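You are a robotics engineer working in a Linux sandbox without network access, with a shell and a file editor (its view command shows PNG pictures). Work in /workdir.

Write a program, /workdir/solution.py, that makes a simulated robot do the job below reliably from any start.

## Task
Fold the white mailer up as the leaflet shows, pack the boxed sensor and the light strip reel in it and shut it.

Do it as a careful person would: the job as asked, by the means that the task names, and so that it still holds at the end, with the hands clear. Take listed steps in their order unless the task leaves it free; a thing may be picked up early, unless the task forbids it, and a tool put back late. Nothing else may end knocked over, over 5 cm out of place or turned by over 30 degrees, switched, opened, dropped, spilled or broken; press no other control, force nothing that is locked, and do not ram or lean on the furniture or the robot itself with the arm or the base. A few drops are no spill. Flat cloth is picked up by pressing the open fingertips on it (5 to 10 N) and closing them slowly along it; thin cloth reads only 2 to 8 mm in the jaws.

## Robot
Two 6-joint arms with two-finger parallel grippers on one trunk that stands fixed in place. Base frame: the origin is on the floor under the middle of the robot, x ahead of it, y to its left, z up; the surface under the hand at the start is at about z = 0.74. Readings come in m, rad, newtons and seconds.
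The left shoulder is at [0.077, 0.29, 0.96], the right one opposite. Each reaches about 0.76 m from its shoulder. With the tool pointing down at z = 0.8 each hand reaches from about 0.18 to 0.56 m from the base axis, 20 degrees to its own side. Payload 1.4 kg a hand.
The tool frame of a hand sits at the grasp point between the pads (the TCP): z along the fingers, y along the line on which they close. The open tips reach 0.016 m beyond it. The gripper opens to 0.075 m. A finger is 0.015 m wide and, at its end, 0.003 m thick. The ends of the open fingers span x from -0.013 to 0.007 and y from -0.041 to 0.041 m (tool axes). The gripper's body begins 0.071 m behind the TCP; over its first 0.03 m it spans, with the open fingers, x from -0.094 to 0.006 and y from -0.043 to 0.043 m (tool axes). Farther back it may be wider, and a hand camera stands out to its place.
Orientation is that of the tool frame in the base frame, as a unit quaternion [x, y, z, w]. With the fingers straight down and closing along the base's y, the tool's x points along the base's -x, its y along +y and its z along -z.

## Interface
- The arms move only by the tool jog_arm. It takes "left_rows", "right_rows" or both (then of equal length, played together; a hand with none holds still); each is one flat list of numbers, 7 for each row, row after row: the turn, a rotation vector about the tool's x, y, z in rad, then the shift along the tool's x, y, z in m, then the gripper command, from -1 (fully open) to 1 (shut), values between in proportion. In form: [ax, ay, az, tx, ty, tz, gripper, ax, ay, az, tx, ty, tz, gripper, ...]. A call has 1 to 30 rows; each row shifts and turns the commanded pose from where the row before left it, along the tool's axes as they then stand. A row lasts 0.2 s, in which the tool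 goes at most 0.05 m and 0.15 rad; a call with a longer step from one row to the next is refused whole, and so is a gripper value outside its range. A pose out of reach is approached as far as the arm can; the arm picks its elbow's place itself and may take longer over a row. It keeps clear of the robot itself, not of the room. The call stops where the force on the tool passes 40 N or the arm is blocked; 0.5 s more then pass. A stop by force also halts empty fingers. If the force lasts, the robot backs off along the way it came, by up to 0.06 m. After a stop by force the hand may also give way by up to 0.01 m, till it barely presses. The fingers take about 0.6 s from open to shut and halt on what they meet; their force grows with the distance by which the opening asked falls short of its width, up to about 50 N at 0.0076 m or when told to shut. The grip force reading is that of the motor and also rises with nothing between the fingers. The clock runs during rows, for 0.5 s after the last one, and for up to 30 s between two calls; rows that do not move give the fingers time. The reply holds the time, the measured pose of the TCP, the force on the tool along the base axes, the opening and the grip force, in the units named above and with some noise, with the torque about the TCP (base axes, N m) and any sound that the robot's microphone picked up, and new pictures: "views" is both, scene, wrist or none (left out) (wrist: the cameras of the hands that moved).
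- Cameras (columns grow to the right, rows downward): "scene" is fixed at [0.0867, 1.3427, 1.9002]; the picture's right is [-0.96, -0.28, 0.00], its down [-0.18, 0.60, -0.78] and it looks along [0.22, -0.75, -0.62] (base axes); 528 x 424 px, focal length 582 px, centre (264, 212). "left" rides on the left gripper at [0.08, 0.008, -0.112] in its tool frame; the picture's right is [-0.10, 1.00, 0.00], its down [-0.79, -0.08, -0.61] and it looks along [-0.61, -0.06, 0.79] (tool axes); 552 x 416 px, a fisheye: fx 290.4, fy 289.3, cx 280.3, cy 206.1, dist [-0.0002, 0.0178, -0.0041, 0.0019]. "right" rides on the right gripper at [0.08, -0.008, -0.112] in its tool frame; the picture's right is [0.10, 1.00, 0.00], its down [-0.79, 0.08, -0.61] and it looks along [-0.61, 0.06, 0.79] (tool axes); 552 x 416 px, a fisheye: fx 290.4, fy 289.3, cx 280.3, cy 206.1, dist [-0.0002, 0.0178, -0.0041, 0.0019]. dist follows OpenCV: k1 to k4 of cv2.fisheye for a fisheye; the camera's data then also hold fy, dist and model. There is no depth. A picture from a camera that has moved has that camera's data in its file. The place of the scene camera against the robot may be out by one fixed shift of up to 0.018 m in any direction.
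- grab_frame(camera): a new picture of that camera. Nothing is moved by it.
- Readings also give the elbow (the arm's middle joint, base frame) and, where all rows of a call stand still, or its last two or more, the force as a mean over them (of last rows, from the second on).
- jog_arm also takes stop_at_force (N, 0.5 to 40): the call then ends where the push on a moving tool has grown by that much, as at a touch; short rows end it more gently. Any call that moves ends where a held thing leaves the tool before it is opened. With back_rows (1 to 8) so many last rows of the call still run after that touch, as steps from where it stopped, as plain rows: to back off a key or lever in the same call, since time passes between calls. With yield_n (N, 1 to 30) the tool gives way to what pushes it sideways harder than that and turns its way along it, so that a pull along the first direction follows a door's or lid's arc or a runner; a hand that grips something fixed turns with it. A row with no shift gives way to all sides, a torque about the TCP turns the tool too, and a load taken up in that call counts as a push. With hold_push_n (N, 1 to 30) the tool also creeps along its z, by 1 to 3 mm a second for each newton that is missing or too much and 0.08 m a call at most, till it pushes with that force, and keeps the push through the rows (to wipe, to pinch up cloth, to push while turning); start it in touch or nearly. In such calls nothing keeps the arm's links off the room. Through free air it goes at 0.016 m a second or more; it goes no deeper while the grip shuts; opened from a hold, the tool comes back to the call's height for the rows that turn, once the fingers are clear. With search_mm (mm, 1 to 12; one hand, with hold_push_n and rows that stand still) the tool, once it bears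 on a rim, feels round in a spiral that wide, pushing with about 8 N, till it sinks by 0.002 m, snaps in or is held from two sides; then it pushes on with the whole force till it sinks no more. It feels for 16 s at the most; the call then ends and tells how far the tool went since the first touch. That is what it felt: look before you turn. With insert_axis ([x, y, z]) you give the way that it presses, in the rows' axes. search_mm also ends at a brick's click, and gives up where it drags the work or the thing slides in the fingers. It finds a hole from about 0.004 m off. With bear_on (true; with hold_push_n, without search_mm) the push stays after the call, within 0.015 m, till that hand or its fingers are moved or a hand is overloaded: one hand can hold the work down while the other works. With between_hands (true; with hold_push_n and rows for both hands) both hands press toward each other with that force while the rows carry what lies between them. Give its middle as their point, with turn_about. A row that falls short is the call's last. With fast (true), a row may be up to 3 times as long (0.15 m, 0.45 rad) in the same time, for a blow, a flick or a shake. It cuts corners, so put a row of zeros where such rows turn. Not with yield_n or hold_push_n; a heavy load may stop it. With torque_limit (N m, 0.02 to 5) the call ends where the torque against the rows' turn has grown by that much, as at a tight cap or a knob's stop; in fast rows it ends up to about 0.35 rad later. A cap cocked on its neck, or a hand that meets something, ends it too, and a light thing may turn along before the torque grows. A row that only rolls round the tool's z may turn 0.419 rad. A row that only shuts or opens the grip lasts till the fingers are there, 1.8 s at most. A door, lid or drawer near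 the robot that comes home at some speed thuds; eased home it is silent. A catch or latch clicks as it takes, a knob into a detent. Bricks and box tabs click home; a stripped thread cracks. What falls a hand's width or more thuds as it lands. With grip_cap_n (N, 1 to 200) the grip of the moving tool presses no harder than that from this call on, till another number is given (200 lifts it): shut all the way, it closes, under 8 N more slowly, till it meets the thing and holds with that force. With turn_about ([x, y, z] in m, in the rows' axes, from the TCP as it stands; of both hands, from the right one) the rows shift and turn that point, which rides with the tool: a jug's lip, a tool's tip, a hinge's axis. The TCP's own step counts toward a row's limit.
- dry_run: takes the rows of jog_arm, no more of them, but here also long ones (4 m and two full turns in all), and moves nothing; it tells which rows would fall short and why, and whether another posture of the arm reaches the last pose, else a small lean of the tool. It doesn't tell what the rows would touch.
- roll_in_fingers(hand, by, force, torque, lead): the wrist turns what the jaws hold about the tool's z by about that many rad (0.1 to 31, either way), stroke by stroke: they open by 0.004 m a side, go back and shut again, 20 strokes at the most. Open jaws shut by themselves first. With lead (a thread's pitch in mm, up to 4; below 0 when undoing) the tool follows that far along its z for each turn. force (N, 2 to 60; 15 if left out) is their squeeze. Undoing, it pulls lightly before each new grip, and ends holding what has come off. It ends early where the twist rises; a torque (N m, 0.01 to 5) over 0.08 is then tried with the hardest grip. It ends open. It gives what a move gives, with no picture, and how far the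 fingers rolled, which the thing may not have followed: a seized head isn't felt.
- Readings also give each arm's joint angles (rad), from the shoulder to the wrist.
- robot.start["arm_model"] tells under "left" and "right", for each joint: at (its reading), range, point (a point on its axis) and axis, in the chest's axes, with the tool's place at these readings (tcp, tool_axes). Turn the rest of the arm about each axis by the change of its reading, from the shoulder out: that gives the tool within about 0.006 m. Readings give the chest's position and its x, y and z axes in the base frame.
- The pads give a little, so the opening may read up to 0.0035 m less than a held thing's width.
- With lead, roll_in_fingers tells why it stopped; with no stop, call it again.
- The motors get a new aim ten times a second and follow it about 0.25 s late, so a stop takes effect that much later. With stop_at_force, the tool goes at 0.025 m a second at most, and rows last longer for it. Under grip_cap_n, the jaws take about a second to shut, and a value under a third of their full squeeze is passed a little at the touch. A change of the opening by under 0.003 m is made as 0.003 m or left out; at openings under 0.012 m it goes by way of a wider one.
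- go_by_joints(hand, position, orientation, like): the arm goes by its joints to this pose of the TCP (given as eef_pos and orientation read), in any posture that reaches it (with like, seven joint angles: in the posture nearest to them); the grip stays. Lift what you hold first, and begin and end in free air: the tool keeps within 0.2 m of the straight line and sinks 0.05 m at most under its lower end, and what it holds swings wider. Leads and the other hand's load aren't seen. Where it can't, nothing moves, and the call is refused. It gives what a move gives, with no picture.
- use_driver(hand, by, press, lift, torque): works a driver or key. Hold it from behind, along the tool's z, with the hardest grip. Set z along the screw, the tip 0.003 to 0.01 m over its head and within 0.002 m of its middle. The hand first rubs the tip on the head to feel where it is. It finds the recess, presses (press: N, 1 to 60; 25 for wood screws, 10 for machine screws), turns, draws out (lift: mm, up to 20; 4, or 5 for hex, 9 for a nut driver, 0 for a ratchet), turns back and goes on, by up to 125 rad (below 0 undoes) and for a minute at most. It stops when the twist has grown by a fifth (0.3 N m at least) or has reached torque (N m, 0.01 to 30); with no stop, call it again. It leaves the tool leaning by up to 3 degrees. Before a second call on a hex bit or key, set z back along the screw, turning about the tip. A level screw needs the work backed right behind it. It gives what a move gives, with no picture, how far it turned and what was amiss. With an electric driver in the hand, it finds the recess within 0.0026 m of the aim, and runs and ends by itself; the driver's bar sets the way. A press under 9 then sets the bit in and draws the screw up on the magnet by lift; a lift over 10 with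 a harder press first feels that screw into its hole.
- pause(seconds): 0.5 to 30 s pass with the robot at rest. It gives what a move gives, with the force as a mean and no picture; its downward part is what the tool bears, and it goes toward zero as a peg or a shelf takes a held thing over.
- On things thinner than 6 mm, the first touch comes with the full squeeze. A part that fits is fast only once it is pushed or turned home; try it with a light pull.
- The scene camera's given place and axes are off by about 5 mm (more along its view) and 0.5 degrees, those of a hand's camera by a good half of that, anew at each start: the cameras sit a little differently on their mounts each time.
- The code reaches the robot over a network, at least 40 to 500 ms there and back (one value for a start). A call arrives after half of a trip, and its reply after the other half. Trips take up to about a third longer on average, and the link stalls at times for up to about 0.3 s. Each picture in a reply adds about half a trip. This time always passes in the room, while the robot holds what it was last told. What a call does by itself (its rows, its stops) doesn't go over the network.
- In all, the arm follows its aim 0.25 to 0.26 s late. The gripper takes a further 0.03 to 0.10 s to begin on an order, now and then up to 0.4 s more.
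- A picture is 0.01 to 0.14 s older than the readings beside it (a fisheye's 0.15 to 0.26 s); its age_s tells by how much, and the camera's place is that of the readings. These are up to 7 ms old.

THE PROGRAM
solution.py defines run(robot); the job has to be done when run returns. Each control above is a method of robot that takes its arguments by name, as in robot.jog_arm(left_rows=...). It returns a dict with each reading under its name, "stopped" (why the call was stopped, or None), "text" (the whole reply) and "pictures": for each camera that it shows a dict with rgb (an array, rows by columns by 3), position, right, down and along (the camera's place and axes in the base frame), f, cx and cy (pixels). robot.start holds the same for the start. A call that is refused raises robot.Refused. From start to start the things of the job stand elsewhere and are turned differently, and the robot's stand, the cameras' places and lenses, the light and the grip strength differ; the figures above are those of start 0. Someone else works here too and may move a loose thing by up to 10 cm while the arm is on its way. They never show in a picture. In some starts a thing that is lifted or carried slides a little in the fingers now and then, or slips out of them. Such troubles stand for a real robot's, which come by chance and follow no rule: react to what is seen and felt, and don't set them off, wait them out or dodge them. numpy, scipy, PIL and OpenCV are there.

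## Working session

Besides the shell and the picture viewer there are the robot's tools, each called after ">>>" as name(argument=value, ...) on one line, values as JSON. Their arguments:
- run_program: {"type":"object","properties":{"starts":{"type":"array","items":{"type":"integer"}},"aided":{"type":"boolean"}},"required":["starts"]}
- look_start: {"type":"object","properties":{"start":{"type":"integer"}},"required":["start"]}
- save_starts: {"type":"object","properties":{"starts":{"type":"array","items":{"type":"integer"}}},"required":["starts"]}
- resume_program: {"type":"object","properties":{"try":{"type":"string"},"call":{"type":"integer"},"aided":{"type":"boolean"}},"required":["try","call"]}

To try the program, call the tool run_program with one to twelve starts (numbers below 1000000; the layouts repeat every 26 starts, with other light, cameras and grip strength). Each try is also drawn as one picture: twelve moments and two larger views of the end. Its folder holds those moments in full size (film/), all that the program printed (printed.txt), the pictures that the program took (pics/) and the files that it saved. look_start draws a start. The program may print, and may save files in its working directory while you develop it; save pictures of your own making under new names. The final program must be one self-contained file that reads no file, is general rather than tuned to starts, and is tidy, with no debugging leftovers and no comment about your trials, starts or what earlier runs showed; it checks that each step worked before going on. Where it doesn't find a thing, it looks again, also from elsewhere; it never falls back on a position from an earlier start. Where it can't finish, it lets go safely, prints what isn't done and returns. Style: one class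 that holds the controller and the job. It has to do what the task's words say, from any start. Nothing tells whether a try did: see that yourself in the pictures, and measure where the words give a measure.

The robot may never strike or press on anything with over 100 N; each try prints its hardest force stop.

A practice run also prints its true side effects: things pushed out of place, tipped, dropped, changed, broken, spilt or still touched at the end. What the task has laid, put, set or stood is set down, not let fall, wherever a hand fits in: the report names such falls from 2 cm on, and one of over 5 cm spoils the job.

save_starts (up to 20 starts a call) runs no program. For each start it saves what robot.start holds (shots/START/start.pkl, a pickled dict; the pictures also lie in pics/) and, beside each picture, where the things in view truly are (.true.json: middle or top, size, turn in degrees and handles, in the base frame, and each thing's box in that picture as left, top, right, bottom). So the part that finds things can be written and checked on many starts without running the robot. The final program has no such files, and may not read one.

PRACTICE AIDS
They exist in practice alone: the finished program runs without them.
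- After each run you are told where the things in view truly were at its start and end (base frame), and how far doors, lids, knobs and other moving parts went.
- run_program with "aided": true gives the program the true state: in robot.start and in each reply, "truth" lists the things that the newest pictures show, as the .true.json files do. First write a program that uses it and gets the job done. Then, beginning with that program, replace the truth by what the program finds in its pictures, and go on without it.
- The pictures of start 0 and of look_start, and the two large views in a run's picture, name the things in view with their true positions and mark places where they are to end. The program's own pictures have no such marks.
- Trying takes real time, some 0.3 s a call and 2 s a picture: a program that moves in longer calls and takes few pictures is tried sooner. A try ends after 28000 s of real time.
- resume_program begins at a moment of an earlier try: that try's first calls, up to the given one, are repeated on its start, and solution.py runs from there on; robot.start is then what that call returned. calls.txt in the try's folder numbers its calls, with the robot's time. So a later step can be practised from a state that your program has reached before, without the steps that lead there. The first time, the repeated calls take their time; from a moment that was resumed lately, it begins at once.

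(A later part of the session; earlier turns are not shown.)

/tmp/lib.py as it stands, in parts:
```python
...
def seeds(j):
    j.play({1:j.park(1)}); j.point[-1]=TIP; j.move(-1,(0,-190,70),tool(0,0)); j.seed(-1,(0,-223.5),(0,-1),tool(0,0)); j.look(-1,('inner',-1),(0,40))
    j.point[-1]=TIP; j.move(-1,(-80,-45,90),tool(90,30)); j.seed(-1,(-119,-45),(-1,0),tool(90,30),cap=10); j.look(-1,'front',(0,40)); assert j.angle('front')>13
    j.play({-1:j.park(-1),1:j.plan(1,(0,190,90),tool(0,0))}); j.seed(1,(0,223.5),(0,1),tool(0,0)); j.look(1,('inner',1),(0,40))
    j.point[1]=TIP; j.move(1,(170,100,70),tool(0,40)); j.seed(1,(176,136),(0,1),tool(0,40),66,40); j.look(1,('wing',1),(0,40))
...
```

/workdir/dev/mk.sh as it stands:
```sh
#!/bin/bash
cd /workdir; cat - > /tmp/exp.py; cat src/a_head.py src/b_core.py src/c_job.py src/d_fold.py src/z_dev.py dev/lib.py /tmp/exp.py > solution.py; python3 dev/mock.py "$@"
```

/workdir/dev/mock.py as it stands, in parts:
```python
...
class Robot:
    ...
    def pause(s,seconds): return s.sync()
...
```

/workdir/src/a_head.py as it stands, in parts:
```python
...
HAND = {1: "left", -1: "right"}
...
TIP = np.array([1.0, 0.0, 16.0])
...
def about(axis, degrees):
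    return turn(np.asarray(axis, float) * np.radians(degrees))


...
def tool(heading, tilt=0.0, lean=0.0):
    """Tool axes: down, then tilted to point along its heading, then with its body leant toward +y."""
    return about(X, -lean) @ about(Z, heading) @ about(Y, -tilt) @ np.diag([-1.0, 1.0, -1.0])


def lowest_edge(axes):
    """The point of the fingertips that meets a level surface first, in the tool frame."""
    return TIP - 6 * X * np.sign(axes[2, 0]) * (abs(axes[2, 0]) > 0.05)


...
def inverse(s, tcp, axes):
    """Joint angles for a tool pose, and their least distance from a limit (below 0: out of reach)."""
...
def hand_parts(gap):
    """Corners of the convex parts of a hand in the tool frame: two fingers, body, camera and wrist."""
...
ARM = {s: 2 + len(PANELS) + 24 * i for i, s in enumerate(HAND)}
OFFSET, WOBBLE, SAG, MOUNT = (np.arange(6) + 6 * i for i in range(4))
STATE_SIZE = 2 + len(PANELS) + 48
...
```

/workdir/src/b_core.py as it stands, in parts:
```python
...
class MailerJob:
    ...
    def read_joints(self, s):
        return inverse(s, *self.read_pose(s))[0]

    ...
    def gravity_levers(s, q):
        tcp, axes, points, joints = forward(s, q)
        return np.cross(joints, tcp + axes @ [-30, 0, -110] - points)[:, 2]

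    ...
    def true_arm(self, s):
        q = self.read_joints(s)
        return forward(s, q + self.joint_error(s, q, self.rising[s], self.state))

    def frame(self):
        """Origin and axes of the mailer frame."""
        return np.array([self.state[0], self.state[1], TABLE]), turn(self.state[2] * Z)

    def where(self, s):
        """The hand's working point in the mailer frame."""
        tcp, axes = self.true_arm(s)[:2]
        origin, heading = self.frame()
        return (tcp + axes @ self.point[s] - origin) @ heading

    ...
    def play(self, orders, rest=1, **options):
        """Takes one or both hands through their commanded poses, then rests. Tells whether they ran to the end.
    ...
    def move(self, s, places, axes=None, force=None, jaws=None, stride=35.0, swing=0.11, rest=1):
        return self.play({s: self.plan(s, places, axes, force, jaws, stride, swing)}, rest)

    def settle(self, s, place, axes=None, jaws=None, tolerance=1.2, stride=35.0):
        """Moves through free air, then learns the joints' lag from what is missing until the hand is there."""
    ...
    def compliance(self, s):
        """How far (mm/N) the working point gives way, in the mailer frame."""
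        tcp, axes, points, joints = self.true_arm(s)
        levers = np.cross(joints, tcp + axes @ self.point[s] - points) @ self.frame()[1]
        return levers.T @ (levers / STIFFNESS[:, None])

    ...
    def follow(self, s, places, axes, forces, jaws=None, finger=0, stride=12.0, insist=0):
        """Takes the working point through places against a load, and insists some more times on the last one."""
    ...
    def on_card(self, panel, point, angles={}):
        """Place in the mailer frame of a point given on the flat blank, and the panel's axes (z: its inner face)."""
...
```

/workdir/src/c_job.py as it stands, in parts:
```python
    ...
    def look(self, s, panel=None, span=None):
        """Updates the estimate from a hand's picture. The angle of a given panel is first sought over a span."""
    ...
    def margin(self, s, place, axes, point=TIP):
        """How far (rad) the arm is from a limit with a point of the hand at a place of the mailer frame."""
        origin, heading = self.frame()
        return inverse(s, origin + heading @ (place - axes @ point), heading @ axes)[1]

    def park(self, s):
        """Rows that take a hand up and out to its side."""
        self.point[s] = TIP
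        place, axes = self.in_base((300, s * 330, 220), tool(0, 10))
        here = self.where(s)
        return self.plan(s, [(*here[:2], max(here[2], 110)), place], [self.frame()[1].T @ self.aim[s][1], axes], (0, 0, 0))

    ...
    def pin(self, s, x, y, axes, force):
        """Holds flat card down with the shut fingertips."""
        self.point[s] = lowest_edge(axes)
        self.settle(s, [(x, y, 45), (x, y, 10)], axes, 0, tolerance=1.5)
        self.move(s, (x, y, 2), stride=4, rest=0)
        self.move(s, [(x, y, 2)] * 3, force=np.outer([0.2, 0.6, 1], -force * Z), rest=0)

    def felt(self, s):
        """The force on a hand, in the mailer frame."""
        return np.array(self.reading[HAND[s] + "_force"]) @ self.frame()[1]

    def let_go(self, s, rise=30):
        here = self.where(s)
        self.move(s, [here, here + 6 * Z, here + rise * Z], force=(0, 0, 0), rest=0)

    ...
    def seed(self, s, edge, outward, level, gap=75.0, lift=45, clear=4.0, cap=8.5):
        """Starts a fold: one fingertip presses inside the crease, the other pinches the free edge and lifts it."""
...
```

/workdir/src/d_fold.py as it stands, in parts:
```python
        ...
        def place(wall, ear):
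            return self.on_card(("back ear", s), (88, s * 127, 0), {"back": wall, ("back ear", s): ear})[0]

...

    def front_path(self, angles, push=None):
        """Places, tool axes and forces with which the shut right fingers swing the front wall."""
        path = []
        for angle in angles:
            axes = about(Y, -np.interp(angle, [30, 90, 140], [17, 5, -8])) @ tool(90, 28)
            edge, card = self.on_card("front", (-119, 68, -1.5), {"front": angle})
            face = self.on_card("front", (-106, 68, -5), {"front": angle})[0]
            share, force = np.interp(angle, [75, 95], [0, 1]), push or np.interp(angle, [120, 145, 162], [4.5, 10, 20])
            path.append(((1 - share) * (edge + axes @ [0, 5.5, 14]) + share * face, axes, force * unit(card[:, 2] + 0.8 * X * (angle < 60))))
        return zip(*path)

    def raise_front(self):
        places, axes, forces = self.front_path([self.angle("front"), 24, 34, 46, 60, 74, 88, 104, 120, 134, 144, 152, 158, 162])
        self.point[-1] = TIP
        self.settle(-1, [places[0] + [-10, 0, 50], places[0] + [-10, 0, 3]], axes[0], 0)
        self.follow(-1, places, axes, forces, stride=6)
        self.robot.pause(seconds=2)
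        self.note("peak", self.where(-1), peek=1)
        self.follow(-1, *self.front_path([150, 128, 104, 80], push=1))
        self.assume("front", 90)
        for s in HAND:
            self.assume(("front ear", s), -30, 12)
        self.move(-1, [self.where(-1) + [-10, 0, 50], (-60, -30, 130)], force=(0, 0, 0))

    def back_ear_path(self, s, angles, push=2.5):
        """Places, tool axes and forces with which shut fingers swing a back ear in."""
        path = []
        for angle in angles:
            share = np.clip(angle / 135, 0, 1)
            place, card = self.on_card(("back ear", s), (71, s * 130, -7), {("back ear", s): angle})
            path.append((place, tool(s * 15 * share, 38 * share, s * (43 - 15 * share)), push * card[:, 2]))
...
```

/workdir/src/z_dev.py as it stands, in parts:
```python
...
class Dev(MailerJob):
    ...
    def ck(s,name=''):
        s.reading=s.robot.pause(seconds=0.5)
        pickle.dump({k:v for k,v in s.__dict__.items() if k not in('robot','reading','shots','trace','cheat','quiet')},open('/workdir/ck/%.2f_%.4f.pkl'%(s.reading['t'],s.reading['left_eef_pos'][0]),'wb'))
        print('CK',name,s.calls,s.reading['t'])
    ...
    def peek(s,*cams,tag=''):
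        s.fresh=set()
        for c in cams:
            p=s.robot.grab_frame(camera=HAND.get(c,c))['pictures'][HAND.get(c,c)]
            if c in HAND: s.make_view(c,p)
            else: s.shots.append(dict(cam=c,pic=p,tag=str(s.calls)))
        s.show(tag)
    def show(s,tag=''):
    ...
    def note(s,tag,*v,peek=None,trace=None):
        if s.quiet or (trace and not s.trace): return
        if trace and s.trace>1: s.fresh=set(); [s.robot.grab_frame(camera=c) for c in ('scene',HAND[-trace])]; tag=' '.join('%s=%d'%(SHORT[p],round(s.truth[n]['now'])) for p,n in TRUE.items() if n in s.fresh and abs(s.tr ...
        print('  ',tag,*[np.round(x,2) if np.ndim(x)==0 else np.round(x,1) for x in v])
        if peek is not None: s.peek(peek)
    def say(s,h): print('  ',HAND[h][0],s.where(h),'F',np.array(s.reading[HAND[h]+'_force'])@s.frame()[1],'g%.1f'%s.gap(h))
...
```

View /tmp/m.png

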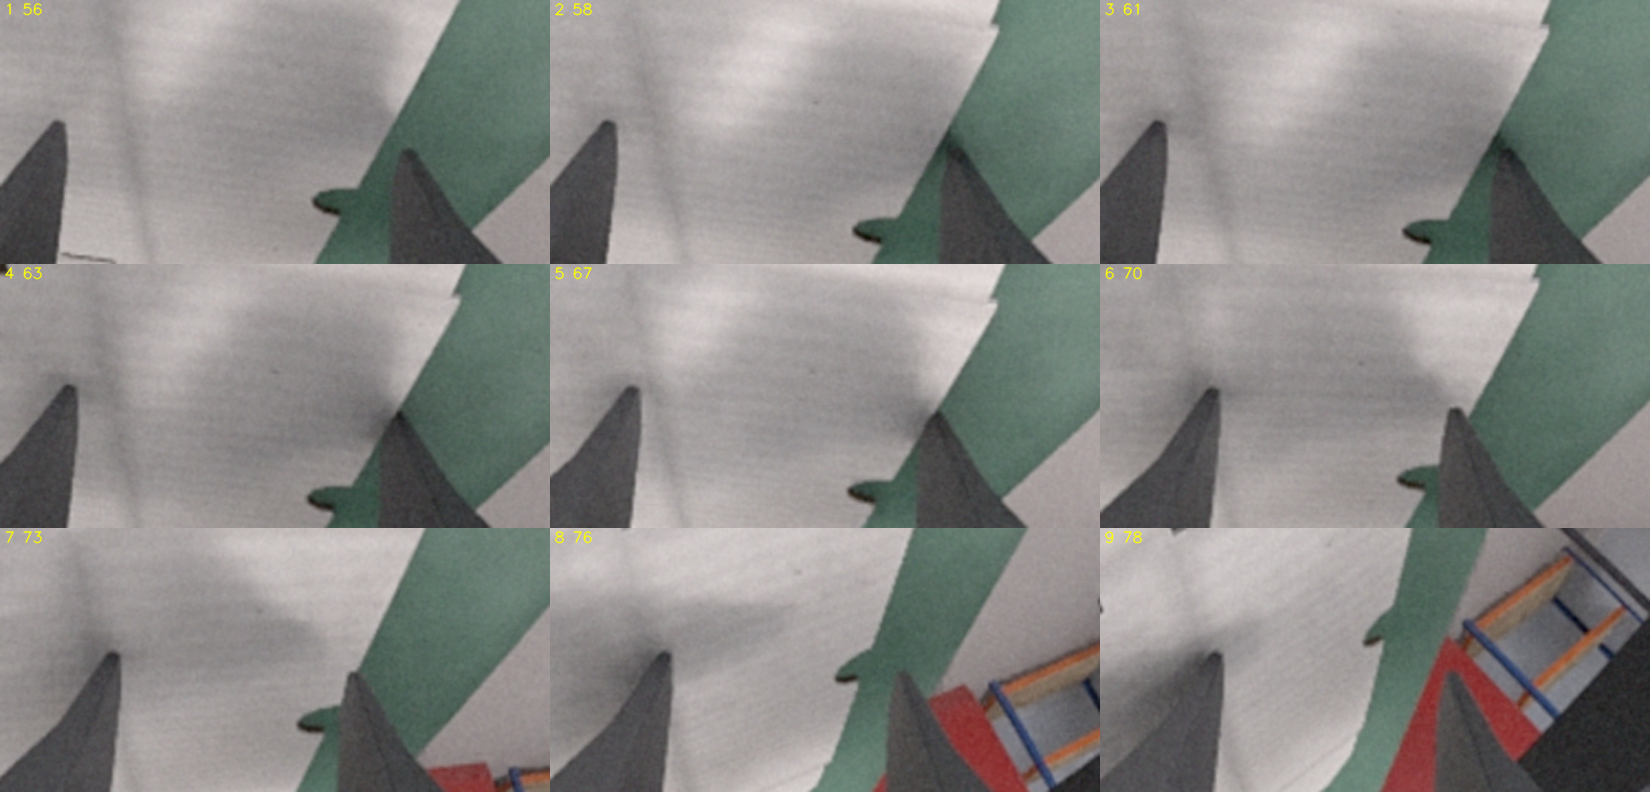

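```bash
cd /workdir; cat dev/mock.py; grep -v follow runs/045_start11/printed.txt | cut -c1-200 | head -24
```

```text
"""kinematic stand-in with clearance checks. usage: mock.py START | mock.py ckTIME"""
import pickle,json,sys,os,io,contextlib,numpy as np,glob,inspect,warnings
from scipy.spatial import cKDTree, Delaunay
warnings.simplefilter('ignore')
os.chdir('/tmp')
G={}; exec(compile(open('/workdir/solution.py').read(),'solution.py','exec'),G); globals().update({k:v for k,v in G.items() if not k.startswith('__')})
arg=sys.argv[1] if len(sys.argv)>1 else '11'
cache={}
def cloud(gap):
    g=int(gap/8)*8
    if g not in cache:
        P=[]
        for part in hand_parts(g):
            d=part[:,None]+(part[None]-part[:,None])*np.linspace(0,1,9)[:,None,None,None]; P.append(d.reshape(-1,3))
        P=np.vstack(P); cache[g]=P[np.unique(np.round(P/5),axis=0,return_index=True)[1]]
    return cache[g]
FL=np.argwhere(LABELS[::3,::3]>=0)*3; FK=LABELS[FL[:,0],FL[:,1]]; FP=np.c_[FL-300,0*FK]
rep={}
def body(s,tcp,R,gap):
    q=inverse(s,tcp,R)[0]; P=forward(s,q)[2]; w=tcp+R@[-44,0,-166.3]
    links=np.vstack([np.linspace(P[2],P[3],8),np.linspace(P[3],w,3)])
    return cloud(gap)@R.T+tcp,links
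def check(j,s,others):
    st=[f.function for f in inspect.stack(0) if f.filename=='solution.py' and f.function not in('order','rows_to','plan','move','settle','play','follow','<dictcomp>','run')]
    ln=[f.lineno for f in inspect.stack(0) if f.function=='exp']
    key='%s:%s %s'%(ln[0]-L0 if ln else '','/'.join(st[-2::-1][-2:]),HAND[s][0]); tcp,R=j.aim[s]; C,L=body(s,tcp,R,j.jaws[s]); far=C[cloud(j.jaws[s])[:,2]<-12]
    C2,L2=body(-s,*j.aim[-s],j.jaws[-s]); T=cKDTree(C2)
    rots,sh=place_panels(j.state); W=np.einsum('nij,nj->ni',rots[FK],FP)+sh[FK]; up=W[:,2]>748
    A=np.vstack([C,L]); r=np.r_[np.zeros(len(C)),np.full(len(L),35)]
    trunk=(np.linalg.norm(np.maximum(np.c_[A[:,0]-155,abs(A[:,1])-200,A[:,2]-860],0),axis=1)-r).min()
    v=dict(ik=inverse(s,tcp,R)[1]*100,table=far[:,2].min()-740,trunk=trunk,hand=min(T.query(C)[0].min(),T.query(L)[0].min()-35,cKDTree(L2).query(C)[0].min()-35,cKDTree(L2).query(L)[0].min()-70))
    tc,Rc=others[:2]; Cc,Lc=body(s,tc,Rc,j.jaws[s]); A=np.vstack([Cc,Lc])
    v['cmdtrunk']=(np.linalg.norm(np.maximum(np.c_[A[:,0]-155,abs(A[:,1])-200,A[:,2]-860],0),axis=1)-np.r_[np.zeros(len(Cc)),np.full(len(Lc),35)]).min()
    v['cmdik']=inverse(s,tc,Rc)[1]*100
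    Cd,Ld=body(-s,*j.command[-s],j.jaws[-s]); v['cmdhand']=min(T.query(Cc)[0].min(),cKDTree(Cd).query(Cc)[0].min(),cKDTree(Ld).query(Lc)[0].min()-70)
    if up.any():
        d,i=cKDTree(W[up]).query(far)
        for k in set(FK[up][i[d<8]]): v[SHORT[PANELS[k]]]=d[FK[up][i]==k].min()
    for k,x in v.items():
        if x<dict(ik=8,table=6,trunk=15,hand=20,cmdtrunk=15,cmdhand=15,cmdik=1).get(k,6): rep.setdefault(key,{})[k]=min(x,rep.get(key,{}).get(k,99))
L0=[i for i,l in enumerate(open('/workdir/solution.py')) if l.startswith('def exp')][0]
class Robot:
    class Refused(Exception): pass
    def __init__(s):
        s.start=pickle.load(open('/workdir/shots/%s/start.pkl'%(11 if arg[:2]=='ck' else arg),'rb')); s.s=dict(s.start); s.s['text']=''; s.s['stopped']=None
        if arg[:2]=='ck':
            f=max(glob.glob('/workdir/ck/%s*'%arg[2:]),key=os.path.getmtime); s.start['t']=float(f[12:].split('_')[0]); s.start['left_eef_pos']=[float(f[12:-4].split('_')[1]),0,1]
    def sync(s):
        j=s.j
        for h in HAND:
            q=inverse(h,*j.aim[h])[0]; p,R=forward(h,q-j.joint_error(h,q,j.rising[h],j.state))[:2]
            s.s[HAND[h]+'_eef_pos']=list(p/1000); s.s[HAND[h]+'_orientation']=list(Rotation.from_matrix(R).as_quat()); s.s[HAND[h]+'_finger_gap']=max(j.jaws[h],65*(j.cap[h]<100 and j.jaws[h]==0))/1000
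        return dict(s.s)
    def jog_arm(s,**k):
        assert len({len(v) for n,v in k.items() if 'rows' in n})==1
        for h in HAND.values():
            if h+'_rows' in k: r=np.reshape(k[h+'_rows'],(-1,7)); assert 0<len(r)<=30 and abs(r[:,6]).max()<=1
        s.s['t']+=0.7+0.2*len(r); return s.sync()
    def pause(s,seconds): return s.sync()
    def grab_frame(s,camera): return dict(s.s)
r=Robot(); Dev=G['Dev']; rt=Dev.order
def rows_to(j,s,q,g):
    o=rt(j,s,q,g); check(j,s,o); return o
def survey(j):
    m=[t for c in('scene','left','right') for t in json.load(open('/workdir/shots/%s/pics/000_%s.true.json'%(arg,c)))['things'] if t['name']=='white mailer'][0]
    j.play({s:j.plan(s,*j.in_base((330,s*170,300),tool(0,20))) for s in HAND}); j.state[:3]=m['centre'][0]*1000,m['centre'][1]*1000,np.radians(m['yaw']+90); return True
def look(j,s,panel=None,span=None,**k):
    if panel: j.state[ANGLE[panel]]=np.radians(np.mean(span))
    return True
Dev.note=lambda *a,**k:None; Dev.settle=lambda j,s,p,axes=None,jaws=None,tolerance=0,stride=35.:j.move(s,p,axes,(0,0,0),jaws,stride); Dev.order=rows_to; Dev.survey=survey; Dev.look=look; Dev.ck=Dev.peek=Dev.adopt=lambda *a,**k:None; G['MOCK']=True
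buf=io.StringIO()
try:
    with contextlib.redirect_stdout(buf):
        j=Dev(r); r.j=j; j.reading=r.sync(); G['exp'](j)
finally:
    for k,v in rep.items(): print(k,' '.join('%s=%.0f'%x for x in v.items()))
    print('mock t=%.0f'%r.s['t'])
  #0 look F=17(18) B=78(78) LID=1(1) Lbe=-1(-1) Li=20(20) Lw=3(3) Rfe=1(1) | 381 1 3.2 d [ 0.1 -2.5] -0.2 
  #1 look F=17(17) B=78(78) LID=1(1) Lbe=-1(-1) Li=20(20) Lw=3(3) Rfe=1(1) | 380 1 3.1 d [ 0.6 -2.2] -0.1 
   peak
  #2  F=141 B=78 LID=1 Lfe=-7 Lbe=-1 Li=20 Lw=3 Rfe=-7 Rbe=-1 | 380 1 3.1 d [ 2.6 -2.2] -0.1 
  #3 look F=76(78) B=78(78) LID=1(1) Lbe=-1(-1) Li=20(20) Lw=3(3) | 380 0 4.1 d [ 3. -1.] -1.1 
CK front 213 296.6
  #4 look F=76(77) B=78(78) Lbe=-1(-1) Li=20(20) Lw=3(3) Rt=1(1) Ri=21(21) | 383 3 3.2 d [ 0. -4.] -0.2 
   peak
  #5  F=76 B=71 Lbe=-1 Lt=1 Li=20 Rbe=139 Rt=1 | 383 3 3.2 d [ 0. -5.] -0.2 
  #6 look F=76(76) B=71(77) Lbe=-1(-1) Lt=1(0) Li=20(20) Lw=3(3) Rbe=70(71) Rt=1(2) Ri=21(21) | 380 3 3.8 d [ 2.9 -4.5] -0.8 
   gap 2.3
   peak
  #7  F=75 B=71 Lbe=-1 Lt=1 Li=20 Rfe=156 Rbe=70 Rt=1 Ri=21 | 380 3 3.8 d [ 1.9 -4.5] -0.8 
  #8 look F=76(78) B=71(70) LID=1(1) Lbe=-1(-1) Lt=1(1) Li=20(20) Rfe=85(87) Rbe=70(71) Rt=1(1) | 378 -1 3.4 d [ 4.1 -0.6] -0.4 
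  #9 LOOKFAIL F=76 B=71 LID=1 Lbe=-1 Lt=1 Li=20 Rfe=85 Rbe=70 Rt=1 | 378 -1 3.4 d [ 4.1 -0.6] -0.4 
   again False [377.9  -1.4] 3.4
CK right ears 250 345.2
  #11 look F=76(78) B=71(71) Lbe=-1(-1) Lt=1(1) Li=20(20) Lw=3(3) Rfe=85(85) Rbe=70(70) Rt=1(1) Ri=21(21) | 383 1 3.2 d [-0.8 -3.3] -0.2 
   peak
  #12  F=76 B=62 Lbe=158 Lt=1 Lw=3 Rfe=85 Rbe=70 Rt=1 Ri=21 | 383 1 3.2 d [-5.8 -2.3] 1.8 
  #13 look F=76(76) B=64(70) Lbe=81(81) Lt=1(1) Li=20(21) Lw=3(3) Rfe=85(85) Rbe=70(70) Rt=1(1) Ri=21(20) | 377 3 5.6 d [ 0.2 -4. ] -0.6 
   gap 2.5
   peak
  #14  F=76 B=64 Lfe=155 Lbe=81 Lt=1 Li=20 Rfe=85 Rbe=70 Rt=1 Ri=21 | 377 3 5.6 d [-0.8 -3. ] -0.6 
```

```bash
cd /workdir; python3 - <<'E'
p='src/d_fold.py'; t=open(p).read()
a=t.index("    def front_path("); b=t.index("        self.robot.pause(seconds=2)")
t=t[:a]+'''    def front_path(self, angles, push=None):
        """Places, tool axes and forces with which the shut right fingers swing the front wall.

        Up to half way they push on its free edge, which friction then carries up; farther on they push on its face.
        """
        path = []
        for angle in angles:
            axes = about(Y, -np.interp(angle, [40, 90, 140], [17, 5, -8])) @ tool(90, 28)
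            edge, card = self.on_card("front", (-119, 68, -1.5), {"front": angle})
            face = self.on_card("front", (-106, 68, -5), {"front": angle})[0]
            depth = min(np.interp(angle, [40, 70], [self.depth, 14]), edge[2] / -axes[2, 2])
            share, force = np.interp(angle, [75, 95], [0, 1]), push or np.interp(angle, [120, 145, 162], [4.5, 10, 20])
            lift = np.interp(angle, [0, 17], [-1.5, force]) * card[:, 2]
            along = np.interp(angle, [0, 20, 45, 70], [6, 5.5, 3.5, 0]) * card[:, 0]
            path.append(((1 - share) * (edge + axes @ [0, 3.5 + depth / 7, depth]) + share * face, axes, lift + along))
        return zip(*path)

    def raise_front(self):
        start = self.angle("front")
        self.depth = min(14, 1.5 + max(start, 0))
        angles = [start] + [angle for angle in (3, 7, 12, 18, 25, 34, 46, 60, 74, 88, 104, 120, 134, 144, 152, 158, 162) if angle > start + 2]
        places, axes, forces = self.front_path(angles)
        self.point[-1] = lowest_edge(axes[0])
        self.settle(-1, [places[0] + [-6, 0, 50], places[0] + [-6, 0, 6]], axes[0], 0)
        self.move(-1, [places[0] - 6 * X, places[0], places[0]], force=[-Z, 3 * X - Z, forces[0]], stride=3)
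        self.note("touch", places[0] - self.where(-1), self.felt(-1))
        self.move(-1, places[1:6], axes[1:6], forces[1:6], stride=4)
        self.note("flick", places[5] - self.where(-1), self.felt(-1), peek=1)
        self.follow(-1, places[6:], axes[6:], forces[6:], stride=6)
'''+t[b:]
open(p,'w').write(t)
t=open('dev/lib.py').read()
t='\n'.join(l for l in t.split('\n') if '(-119,-45)' not in l)
open('dev/lib.py','w').write(t)
E
dev/mk.sh ck48.5 <<'E'
def exp(j):
    j.move(-1,(-100,-60,130),tool(60,20)); j.move(1,(-10,170,120),tool(0,10,30),jaws=0); j.look(1); j.look(-1)
    j.pin(1,-15,149,tool(0,12,32),26); j.trace=1; j.raise_front(); j.look(-1)
E
```

```text
mock t=36
```

>>> resume_program(try="054_start11", call=44, aided=true)

```text
start 11: the program ran to its end; ended at 94 s after 38 calls; force stops 1, the hardest at 40 N; side effects: kit mailer left side is still touched; picture: runs/059_start11/film.png
truly, at the start (base frame, m): white mailer middle [0.413, 0.002, 0.741], turned -74.0 degrees; boxed sensor middle [0.352, 0.436, 0.749], turned -175.0 degrees; white mailer inside top [0.417, 0.003, 0.743], turned -74.0 degrees; light strip reel middle [0.461, -0.386, 0.748], turned -156.0 degrees; white mailer right front ear middle [0.36, -0.132, 0.741], turned to -0.0 degrees (shut 90.0, open 0.0); white mailer right outer wall middle [0.447, -0.118, 0.741], turned to -0.0 degrees (shut 90.0, open 0.0); white mailer right wall top middle [0.456, -0.152, 0.741], turned to 0.0 degrees (shut 90.0, open 0.0); white mailer right inner wall middle [0.465, -0.185, 0.741], turned to 0.0 degrees (shut 90.0, open 0.0); white mailer left inner wall middle [0.361, 0.189, 0.741], turned to 0.0 degrees (shut 90.0, open 0.0); white mailer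 left wall top middle [0.37, 0.156, 0.741], turned to 0.0 degrees (shut 90.0, open 0.0); white mailer front wall middle [0.329, -0.021, 0.741], turned to 0.0 degrees (shut 90.0, open 0.0); white mailer left outer wall middle [0.379, 0.123, 0.741], turned to -0.0 degrees (shut 90.0, open 0.0); white mailer left front ear middle [0.299, 0.09, 0.741], turned to -0.0 degrees (shut 90.0, open 0.0); white mailer left back ear middle [0.466, 0.136, 0.741], turned to 0.0 degrees (shut 90.0, open 0.0); white mailer right back ear middle [0.527, -0.085, 0.741], turned to 0.0 degrees (shut 90.0, open 0.0); white mailer back wall middle [0.498, 0.026, 0.741], turned to -0.0 degrees (shut 90.0, open 0.0)
truly, at the end (base frame, m): white mailer middle [0.414, -0.002, 0.742], turned -85.0 degrees; boxed sensor middle [0.352, 0.436, 0.749], turned -175.0 degrees; white mailer inside top [0.418, -0.002, 0.743], turned -85.0 degrees; light strip reel middle [0.461, -0.386, 0.748], turned -156.0 degrees; white mailer left wall top middle [0.401, 0.157, 0.742], turned to 0.6 degrees (shut 90.0, open 0.0); white mailer left inner wall middle [0.399, 0.191, 0.742], turned to 0.0 degrees (shut 90.0, open 0.0); white mailer left outer wall middle [0.404, 0.122, 0.741], turned to -0.0 degrees (shut 90.0, open 0.0); white mailer left front ear middle [0.319, 0.105, 0.742], turned to 0.0 degrees (shut 90.0, open 0.0); white mailer left back ear middle [0.491, 0.119, 0.742], turned to 0.0 degrees (shut 90.0, open 0.0); white mailer front wall middle [0.327, -0.009, 0.742], turned to 0.9 degrees (shut 90.0, open 0.0); white mailer right front ear middle [0.337, -0.124, 0.742], turned to 0.0 degrees (shut 90.0, open 0.0); white mailer right outer wall middle [0.424, -0.127, 0.742], turned to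 0.0 degrees (shut 90.0, open 0.0); white mailer back wall middle [0.502, 0.005, 0.742], turned to -0.0 degrees (shut 90.0, open 0.0); white mailer left lid wing middle [0.58, 0.117, 0.742], turned to 0.0 degrees (shut 90.0, open 0.0); white mailer right wall top middle [0.427, -0.162, 0.742], turned to -0.0 degrees (shut 90.0, open 0.0); white mailer right inner wall middle [0.43, -0.196, 0.742], turned to 0.0 degrees (shut 90.0, open 0.0)
truly, parts that move: white mailer right front ear turns from 90 (shut) to 0 (open) degrees: -0 at the start, -0 to -0 on the way, 0 at the end; white mailer right outer wall turns from 90 (shut) to 0 (open) degrees: -0 at the start, -0 to -0 on the way, 0 at the end; white mailer right wall top turns from 90 (shut) to 0 (open) degrees: 0 at the start, 0 to 0 on the way, -0 at the end; white mailer right inner wall turns from 90 (shut) to 0 (open) degrees: 0 at the start, 0 to 0 on the way, 0 at the end; white mailer left inner wall turns from 90 (shut) to 0 (open) degrees: 0 at the start, 0 to 0 on the way, 0 at the end; white mailer left wall top turns from 90 (shut) to 0 (open) degrees: 0 at the start, 0 to 0.6 on the way, 0.6 at the end; white mailer front wall turns from 90 (shut) to 0 (open) degrees: 0 at the start, 0 to 1 on the way, 0.9 at the end; white mailer left outer wall turns from 90 (shut) to 0 (open) degrees: -0 at the start, -0.1 to -0 on the way, -0 at the end
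  #0 look  | 396 -2 0.4 d [ 0.5 -3.3] -0.4 
  #1 look  | 396 1 0.2 d [-0.1 -5.6] -0.2 
   !! 59 ['stopped in row 7 (right hand): the force on the tool passed its limit at 40 N (the readings are from after the stop); the commanded pose is now the 
   touch [-7.1  2.2 -7.8] [ 0.1  0.1 -0.3]
   flick [-41.  -11.3 -22.8] [-0.6  0.2 -1.8]
  #2  F=1 | 396 1 0.2 d [17.9 -2.6] 4.8 
   follow [-112.3   68.7   32.9] [-39.3  -9.4 -20.1] [6.1 0.  1.3]
   follow [-104.    69.9   40.9] [-10.6   3.   -2.1] [ 0.4 -1.4  2.2]
   follow [-92.   72.6  45.4] [4.5 2.8 3.7] [-1.8 -1.1  2.7]
   follow [-78.7  74.6  48.1] [4.4 0.2 0.5] [-1.8 -1.1  3.3]
   follow [-63.7  70.3  50.9] [3.2 5.8 4.8] [-1.2 -1.   2. ]
   follow [-49.4  68.   50.7] [6.3 6.4 6.8] [-1.2 -0.8  1.3]
   follow [-36.1  68.   46.9] [6.8 6.3 6.4] [-1.4 -0.6  1.1]
   follow [-25.7  68.   40.6] [-1.6  7.7  9.8] [ 0.5 -0.4 -1.1]
   follow [-19.4  68.   34.6] [ 1.2  8.7 13.7] [ 0.3 -0.2 -1.9]
   follow [-15.1  68.   29.2] [-1.1 11.1 22.8] [ 1.6 -0.1 -5. ]
   follow [-12.5  68.   24.7] [-4.1  8.8 19.9] [ 2.7 -0.3 -8.3]
   follow [-11.   68.   21.6] [-2.8  9.4 17.3] [  2.8  -0.5 -10.7]
   peak [-8.2 58.6  4.2]
  #3  F=1 | 396 1 0.2 d [17.9 -2.6] 4.8 
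   follow [-16.1  68.   30.6] [ 1.1  8.6 16.4] [ 0.5  0.  -0.9]
   follow [-30.   68.   43.6] [-6.9 -5.6 -2.8] [ 0.4 -0.2  2.6]
   follow [-49.4  68.   50.7] [-2.  -4.1 -2.5] [ 0.  -0.7  3. ]
   follow [-72.   72.9  49.7] [-0.1 -3.8 -2.6] [-0.  -1.   3.3]
  #4 LOOKFAIL F=1 Lfe=0 Rfe=0 | 396 1 0.2 d [17.9 -2.6] 4.8 
   again True [413.    3.5] 5.0
```

```bash
cd /workdir; dev/mk.sh ck48.5 <<'E'
def exp(j):
    j.quiet=True; D=[]
    for s,p,ax in [(-1,(-135,68),about(Y,-10)@tool(90,28)),(-1,(0,-245),tool(0,15,-45)),(-1,(0,-245),tool(0,0)),(1,(185,160),tool(0,25,45)),(1,(0,245),tool(0,12,32))]:
        j.play({-s:j.park(-s)}); j.point[s]=TIP; j.move(s,(*p,100),ax,jaws=0); j.point[s]=lowest_edge(ax)
        j.settle(s,(*p,40)); j.look(s); j.settle(s,(*p,7)); print(s,p,'C',j.compliance(s)[2].round(2).tolist())
        for z,f in [(5,0),(3.5,0),(2,0),(0.5,0),(-1,0),(-1,5),(-1,12),(-1,20),(-1,8),(-1,0),(1,0),(3,0),(6,0)]:
            j.move(s,(*p,z),force=-f*Z,rest=1); print('(%g,%g) %.1f %.0f'%(z,f,j.where(s)[2],j.felt(s)[2]),end=' |'); D.append((s,z,f,j.where(s),j.felt(s),j.read_joints(s),inverse(s,*j.command[s])[0],j.reading[HAND[s]+'_wrist_torque'],j.point[s]))
        print(); j.move(s,(*p,100))
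    pickle.dump(D,open('touch.pkl','wb'))
E
```

```text
7: r cmdtrunk=2
7: l table=6
mock t=116
```

>>> resume_program(try="054_start11", call=44, aided=true)

```text
start 11: the program ran to its end; ended at 183 s after 116 calls; force stops 0; side effects: none; picture: runs/060_start11/film.png
truly, at the start (base frame, m): white mailer middle [0.413, 0.002, 0.741], turned -74.0 degrees; boxed sensor middle [0.352, 0.436, 0.749], turned -175.0 degrees; white mailer inside top [0.417, 0.003, 0.743], turned -74.0 degrees; light strip reel middle [0.461, -0.386, 0.748], turned -156.0 degrees; white mailer right front ear middle [0.36, -0.132, 0.741], turned to -0.0 degrees (shut 90.0, open 0.0); white mailer right outer wall middle [0.447, -0.118, 0.741], turned to -0.0 degrees (shut 90.0, open 0.0); white mailer right wall top middle [0.456, -0.152, 0.741], turned to 0.0 degrees (shut 90.0, open 0.0); white mailer right inner wall middle [0.465, -0.185, 0.741], turned to 0.0 degrees (shut 90.0, open 0.0); white mailer left inner wall middle [0.361, 0.189, 0.741], turned to 0.0 degrees (shut 90.0, open 0.0); white mailer left wall top middle [0.37, 0.156, 0.741], turned to 0.0 degrees (shut 90.0, open 0.0); white mailer front wall middle [0.329, -0.021, 0.741], turned to 0.0 degrees (shut 90.0, open 0.0); white mailer left outer wall middle [0.379, 0.123, 0.741], turned to -0.0 degrees (shut 90.0, open 0.0); white mailer left front ear middle [0.299, 0.09, 0.741], turned to -0.0 degrees (shut 90.0, open 0.0); white mailer left back ear middle [0.466, 0.136, 0.741], turned to 0.0 degrees (shut 90.0, open 0.0); white mailer right back ear middle [0.527, -0.085, 0.741], turned to 0.0 degrees (shut 90.0, open 0.0); white mailer back wall middle [0.498, 0.026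, 0.741], turned to -0.0 degrees (shut 90.0, open 0.0)
truly, at the end (base frame, m): white mailer middle [0.396, -0.005, 0.742], turned -90.0 degrees; boxed sensor middle [0.352, 0.436, 0.749], turned -175.0 degrees; white mailer inside top [0.4, -0.005, 0.743], turned -90.0 degrees; light strip reel middle [0.461, -0.386, 0.748], turned -156.0 degrees; white mailer left inner wall middle [0.396, 0.19, 0.741], turned to 0.0 degrees (shut 90.0, open 0.0); white mailer left wall top middle [0.396, 0.155, 0.742], turned to -0.0 degrees (shut 90.0, open 0.0); white mailer left outer wall middle [0.396, 0.12, 0.742], turned to -0.0 degrees (shut 90.0, open 0.0); white mailer left back ear middle [0.483, 0.11, 0.742], turned to 0.0 degrees (shut 90.0, open 0.0); white mailer left front ear middle [0.31, 0.11, 0.742], turned to 0.0 degrees (shut 90.0, open 0.0); white mailer left lid wing middle [0.571, 0.101, 0.742], turned to 0.0 degrees (shut 90.0, open 0.0); white mailer right inner wall middle [0.397, -0.199, 0.742], turned to 0.0 degrees (shut 90.0, open 0.0); white mailer back wall middle [0.485, -0.004, 0.742], turned to -0.0 degrees (shut 90.0, open 0.0); white mailer front wall middle [0.309, -0.005, 0.742], turned to 0.0 degrees (shut 90.0, open 0.0); white mailer right wall top middle [0.397, -0.164, 0.742], turned to -0.0 degrees (shut 90.0, open 0.0); white mailer right front ear middle [0.31, -0.12, 0.742], turned to 0.0 degrees (shut 90.0, open 0.0); white mailer right outer wall middle [0.397, -0.13, 0.742], turned to -0.0 degrees (shut 90.0, open 0.0)
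truly, parts that move: white mailer right front ear turns from 90 (shut) to 0 (open) degrees: -0 at the start, -0 to -0 on the way, 0 at the end; white mailer right outer wall turns from 90 (shut) to 0 (open) degrees: -0 at the start, -0 to -0 on the way, -0 at the end; white mailer right wall top turns from 90 (shut) to 0 (open) degrees: 0 at the start, 0 to 0 on the way, -0 at the end; white mailer right inner wall turns from 90 (shut) to 0 (open) degrees: 0 at the start, 0 to 0 on the way, 0 at the end; white mailer left inner wall turns from 90 (shut) to 0 (open) degrees: 0 at the start, 0 to 0 on the way, 0 at the end; white mailer left wall top turns from 90 (shut) to 0 (open) degrees: 0 at the start, 0 to 0 on the way, -0 at the end; white mailer front wall turns from 90 (shut) to 0 (open) degrees: 0 at the start, 0 to 0 on the way, 0 at the end; white mailer left outer wall turns from 90 (shut) to 0 (open) degrees: -0 at the start, -0 to -0 on the way, -0 at the end
-1 (-135, 68) C [2.28, 4.12, 3.75]
(5,0) 6.5 2 |(3.5,0) 5.3 1 |(2,0) 4.0 6 |(0.5,0) 3.9 7 |(-1,0) 3.8 8 |(-1,5) 3.4 16 |(-1,12) 2.1 18 |(-1,20) -1.6 26 |(-1,8) 2.7 16 |(-1,0) 3.8 11 |(1,0) 4.1 7 |(3,0) 4.2 5 |(6,0) 8.1 -1 |
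-1 (0, -245) C [1.14, 1.54, 3.15]
(5,0) 7.2 1 |(3.5,0) 5.3 1 |(2,0) 3.3 1 |(0.5,0) 1.5 4 |(-1,0) 1.5 2 |(-1,5) 0.8 7 |(-1,12) -0.2 15 |(-1,20) -1.6 25 |(-1,8) -0.1 12 |(-1,0) 1.6 5 |(1,0) 1.2 -2 |(3,0) 2.8 -2 |(6,0) 7.3 -1 |
-1 (0, -245) C [0.53, 0.18, 1.8]
(5,0) 4.7 -0 |(3.5,0) 4.2 -0 |(2,0) 2.6 1 |(0.5,0) 2.0 1 |(-1,0) 0.0 0 |(-1,5) -1.6 5 |(-1,12) -2.0 12 |(-1,20) -2.2 19 |(-1,8) -1.7 8 |(-1,0) -1.2 1 |(1,0) -0.4 -2 |(3,0) 1.9 -1 |(6,0) 4.3 -2 |
1 (185, 160) C [3.17, -1.6, 6.05]
(5,0) 3.5 0 |(3.5,0) 6.4 1 |(2,0) 6.1 1 |(0.5,0) 7.2 2 |(-1,0) 4.9 0 |(-1,5) 0.6 5 |(-1,12) -1.7 12 |(-1,20) -4.4 19 |(-1,8) -0.6 9 |(-1,0) 2.1 1 |(1,0) 2.5 -1 |(3,0) 2.7 -2 |(6,0) 3.0 -2 |
1 (0, 245) C [1.36, -1.45, 2.49]
(5,0) 6.0 1 |(3.5,0) 6.0 1 |(2,0) 2.9 1 |(0.5,0) 2.1 2 |(-1,0) 1.1 3 |(-1,5) 0.3 8 |(-1,12) -0.6 15 |(-1,20) -1.8 22 |(-1,8) -0.4 13 |(-1,0) 1.3 5 |(1,0) 3.3 -2 |(3,0) 4.1 0 |(6,0) 9.1 -2 |
```

```bash
cd /workdir; grep -n "^5[6-9]\|^ *5[6-9]" runs/059_start11/calls.txt | cut -c1-400; python3 - <<'E'
p='src/c_job.py'; t=open(p).read()
t=t.replace('''    def let_go(self''','''    def land(self, s, place):
        """Sets the working point down on a level surface, and learns from the touch how high the hand truly is."""
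        self.move(s, [place] * 2, force=[0 * Z, -7 * Z], stride=4)
        tcp, axes, points, joints = self.true_arm(s)
        row = np.zeros(STATE_SIZE)
        row[ARM[s] + OFFSET] = np.cross(joints, tcp + axes @ self.point[s] - points)[:, 2]
        row[ARM[s] + SAG] = row[ARM[s] + OFFSET] * self.gravity_levers(s, self.read_joints(s))
        miss = place[2] - self.where(s)[2] - 0.1 * self.felt(s)[2]
        self.note("land", miss, self.felt(s), np.sqrt(row @ self.cov @ row))
        if self.felt(s)[2] > 3 and abs(miss) < 8:
            gain = self.cov @ row / (row @ self.cov @ row + 0.7 ** 2)
            self.state += gain * miss
            self.cov = self.cov - np.outer(gain, row @ self.cov)
        return place[2] - self.where(s)[2] - 0.1 * self.felt(s)[2]

    def let_go(self''')
open(p,'w').write(t)
E
dev/mk.sh ck48.5 <<'E'
def exp(j):
    s=-1
    j.move(-1,(-100,-60,130),tool(60,20)); j.move(1,(-10,170,120),tool(0,10,30),jaws=0); j.look(1); j.look(-1)
    j.pin(1,-15,149,tool(0,12,32),26)
    ax=about(Y,-12)@tool(90,28); j.point[s]=lowest_edge(ax)+3*Y*np.sign(ax[0,1])
    j.settle(s,[(-124,68,60),(-124,68,30)],ax,0); j.look(s); j.settle(s,(-124,68,8)); left=j.land(s,np.array([-123,68,0.])); print(left); j.say(s); j.ck()
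    for f in (2,4,6):
        j.move(s,(-123,68,-left),force=(f,0,-4)); j.say(s)
    for z,f in [(0,-1),(1,0),(3,0),(6,0.5),(10,1),(16,2),(24,1.5),(34,1),(42,0)]:
        j.move(s,(-119+62.5-np.sqrt(62.5**2-z*z),68,z-left),force=(6,0,f),rest=0); j.say(s)
        if z in (3,16,42): j.peek(1)
E
```

```text
56:56 64.5 s jog_arm
57:57 65.7 s jog_arm
58:58 66.8 s jog_arm
59:59 69.3 s jog_arm
mock t=25
```

>>> resume_program(try="054_start11", call=44, aided=true)

```text
start 11: the program ran to its end; ended at 85 s after 36 calls; force stops 0; side effects: kit mailer left side is still touched; picture: runs/061_start11/film.png
truly, at the start (base frame, m): white mailer middle [0.413, 0.002, 0.741], turned -74.0 degrees; boxed sensor middle [0.352, 0.436, 0.749], turned -175.0 degrees; white mailer inside top [0.417, 0.003, 0.743], turned -74.0 degrees; light strip reel middle [0.461, -0.386, 0.748], turned -156.0 degrees; white mailer right front ear middle [0.36, -0.132, 0.741], turned to -0.0 degrees (shut 90.0, open 0.0); white mailer right outer wall middle [0.447, -0.118, 0.741], turned to -0.0 degrees (shut 90.0, open 0.0); white mailer right wall top middle [0.456, -0.152, 0.741], turned to 0.0 degrees (shut 90.0, open 0.0); white mailer right inner wall middle [0.465, -0.185, 0.741], turned to 0.0 degrees (shut 90.0, open 0.0); white mailer left inner wall middle [0.361, 0.189, 0.741], turned to 0.0 degrees (shut 90.0, open 0.0); white mailer left wall top middle [0.37, 0.156, 0.741], turned to 0.0 degrees (shut 90.0, open 0.0); white mailer front wall middle [0.329, -0.021, 0.741], turned to 0.0 degrees (shut 90.0, open 0.0); white mailer left outer wall middle [0.379, 0.123, 0.741], turned to -0.0 degrees (shut 90.0, open 0.0); white mailer left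 front ear middle [0.299, 0.09, 0.741], turned to -0.0 degrees (shut 90.0, open 0.0); white mailer left back ear middle [0.466, 0.136, 0.741], turned to 0.0 degrees (shut 90.0, open 0.0); white mailer right back ear middle [0.527, -0.085, 0.741], turned to 0.0 degrees (shut 90.0, open 0.0); white mailer back wall middle [0.498, 0.026, 0.741], turned to -0.0 degrees (shut 90.0, open 0.0)
truly, at the end (base frame, m): white mailer middle [0.397, -0.005, 0.742], turned -90.0 degrees; boxed sensor middle [0.352, 0.436, 0.749], turned -175.0 degrees; white mailer inside top [0.401, -0.005, 0.743], turned -90.0 degrees; light strip reel middle [0.461, -0.386, 0.748], turned -156.0 degrees; white mailer left wall top middle [0.397, 0.155, 0.741], turned to 0.7 degrees (shut 90.0, open 0.0); white mailer left inner wall middle [0.396, 0.189, 0.742], turned to 0.0 degrees (shut 90.0, open 0.0); white mailer left outer wall middle [0.397, 0.12, 0.741], turned to -0.1 degrees (shut 90.0, open 0.0); white mailer left front ear middle [0.31, 0.11, 0.742], turned to 0.0 degrees (shut 90.0, open 0.0); white mailer front wall middle [0.309, -0.005, 0.742], turned to 0.6 degrees (shut 90.0, open 0.0); white mailer left back ear middle [0.483, 0.11, 0.742], turned to 0.0 degrees (shut 90.0, open 0.0); white mailer back wall middle [0.485, -0.005, 0.742], turned to -0.0 degrees (shut 90.0, open 0.0); white mailer left lid wing middle [0.571, 0.101, 0.742], turned to 0.0 degrees (shut 90.0, open 0.0); white mailer right front ear middle [0.31, -0.12, 0.742], turned to 0.0 degrees (shut 90.0, open 0.0); white mailer right outer wall middle [0.397, -0.13, 0.742], turned to 0.0 degrees (shut 90.0, open 0.0); white mailer lid middle [0.571, -0.005, 0.742], turned to 0.0 degrees (shut 90.0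, open 0.0); white mailer right wall top middle [0.397, -0.165, 0.742], turned to -0.0 degrees (shut 90.0, open 0.0)
truly, parts that move: white mailer right front ear turns from 90 (shut) to 0 (open) degrees: -0 at the start, -0 to -0 on the way, 0 at the end; white mailer right outer wall turns from 90 (shut) to 0 (open) degrees: -0 at the start, -0 to -0 on the way, 0 at the end; white mailer right wall top turns from 90 (shut) to 0 (open) degrees: 0 at the start, 0 to 0 on the way, -0 at the end; white mailer right inner wall turns from 90 (shut) to 0 (open) degrees: 0 at the start, 0 to 0 on the way, 0 at the end; white mailer left inner wall turns from 90 (shut) to 0 (open) degrees: 0 at the start, 0 to 0 on the way, 0 at the end; white mailer left wall top turns from 90 (shut) to 0 (open) degrees: 0 at the start, 0 to 0.7 on the way, 0.7 at the end; white mailer front wall turns from 90 (shut) to 0 (open) degrees: 0 at the start, 0 to 2.7 on the way, 0.6 at the end; white mailer left outer wall turns from 90 (shut) to 0 (open) degrees: -0 at the start, -0.1 to -0 on the way, -0.1 at the end
  #0 look  | 396 -2 0.4 d [ 0.4 -3.4] -0.4 
  #1 look  | 396 1 0.2 d [-0.1 -5.7] -0.2 
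  #2 look  | 395 4 -0.4 d [ 1.7 -9.4] 0.4 
   land -4.94 [-2.5 -2.2 14. ] 0.72
-2.3746225602309554
   r [-123.5   67.9    1. ] F [-2.5 -2.2 14. ] g0.0
CK  65 74.2
   r [-118.3   65.2    1.1] F [ 1.1  1.6 -0.4] g0.0
   r [-116.9   64.8    1.3] F [-1.5  2.1  0. ] g0.0
   r [-116.3   64.7    1.4] F [-3.   1.3 -1.8] g0.0
   r [-115.7   65.3    2.2] F [-6.5 -0.9 -0.2] g0.0
   r [-115.6   65.2    1.9] F [-7.1 -1.5 -2.1] g0.0
   r [-115.5   65.3    2.1] F [-6.4  1.3 -2.2] g0.0
  #3   | 396 5 -0.2 d [  0.8 -10. ] 0.2 
   r [-115.2   65.3    4.9] F [-5.2 -0.3 -2.2] g0.0
   r [-99.7  68.9  18.2] F [-0.4 -0.  -1.6] g0.0
   r [-78.   78.6  41.2] F [-0.4  0.4 -1.2] g0.0
  #4   | 396 5 -0.2 d [  0.8 -10. ] 0.2 
   r [-72.8  80.3  50.1] F [-0.2 -0.7 -1.9] g0.0
   r [-67.4  77.3  58.6] F [ 0.2 -0.8 -1.6] g0.0
   r [-60.8  73.8  62.6] F [-1.2 -0.2 -1.6] g0.0
  #5   | 396 5 -0.2 d [  0.8 -10. ] 0.2
```

```bash
cd /workdir; dev/mk.sh ck48.5 <<'E'
def exp(j):
    j.play({1:j.park(1)})
    j.point[-1]=TIP; j.move(-1,(-80,-45,90),tool(90,0)); j.seed(-1,(-119,-60),(-1,0),tool(90,0),cap=10)
    j.point[-1]=TIP; j.move(-1,(-80,-45,90),tool(90,10)); j.seed(-1,(-119,-60),(-1,0),tool(90,10),cap=10)
    j.point[-1]=TIP; j.move(-1,(-80,-45,90),tool(90,0)); j.seed(-1,(-119,-80),(-1,0),tool(90,0),cap=10)
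    j.point[-1]=TIP; j.move(-1,(-80,-45,90),tool(90,0)); j.seed(-1,(-119,-30),(-1,0),tool(90,0),cap=10)
    j.point[-1]=TIP; j.move(-1,(-80,-45,90),tool(90,0)); j.move(-1,(-119,-60,0),about(Y,-7)@tool(90,0),(6,0,0))
    j.point[-1]=TIP; j.move(-1,(-80,-45,90),tool(90,0)); j.move(-1,(-119,40,0),about(Y,-7)@tool(90,0),(6,0,0))
    j.point[-1]=TIP; j.move(-1,(-80,-45,90),tool(90,0)); j.move(-1,(-119,68,0),about(Y,-7)@tool(90,8),(6,0,0))
E
```

```text
3:seed r ik=-29 cmdik=0
4:seed r ik=-10 cmdik=0
5:seed r ik=-20 cmdik=0
6:seed r ik=-44 cmdik=-10
mock t=100
```

```bash
cd /workdir; dev/mk.sh ck48.5 <<'E'
def exp(j):
    j.quiet=True; rng=np.random.default_rng(1)
    for s in HAND:
        j.play({-s:j.park(-s)}); j.point[s]=TIP; n=0
        while n<36:
            p=np.array([rng.uniform(-110,170),s*rng.uniform(-70,230),rng.uniform(45,150)])
            ax=tool(-s*rng.choice([0,0,0,45,90,-40]),rng.uniform(0,40),s*rng.uniform(-20,55))
            o,h=j.frame(); tcp=o+p-ax@TIP; C=np.vstack(hand_parts(75))@ax.T+tcp
            if j.margin(s,p,ax)<0.2 or C[:,2].min()<775 or C[:,0].min()<215: continue
            here=j.where(s); mid=(here+p)/2; mid[2]=150
            j.move(s,p,ax,jaws=75,stride=45,swing=0.14,rest=2); j.peek(s); n+=1
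E
sed -i 's/        s.show(tag)$/        if not s.quiet: s.show(tag)/' src/z_dev.py; dev/mk.sh ck48.5 < <(cat /tmp/exp.py)
```

```text
mock t=219
mock t=219
```

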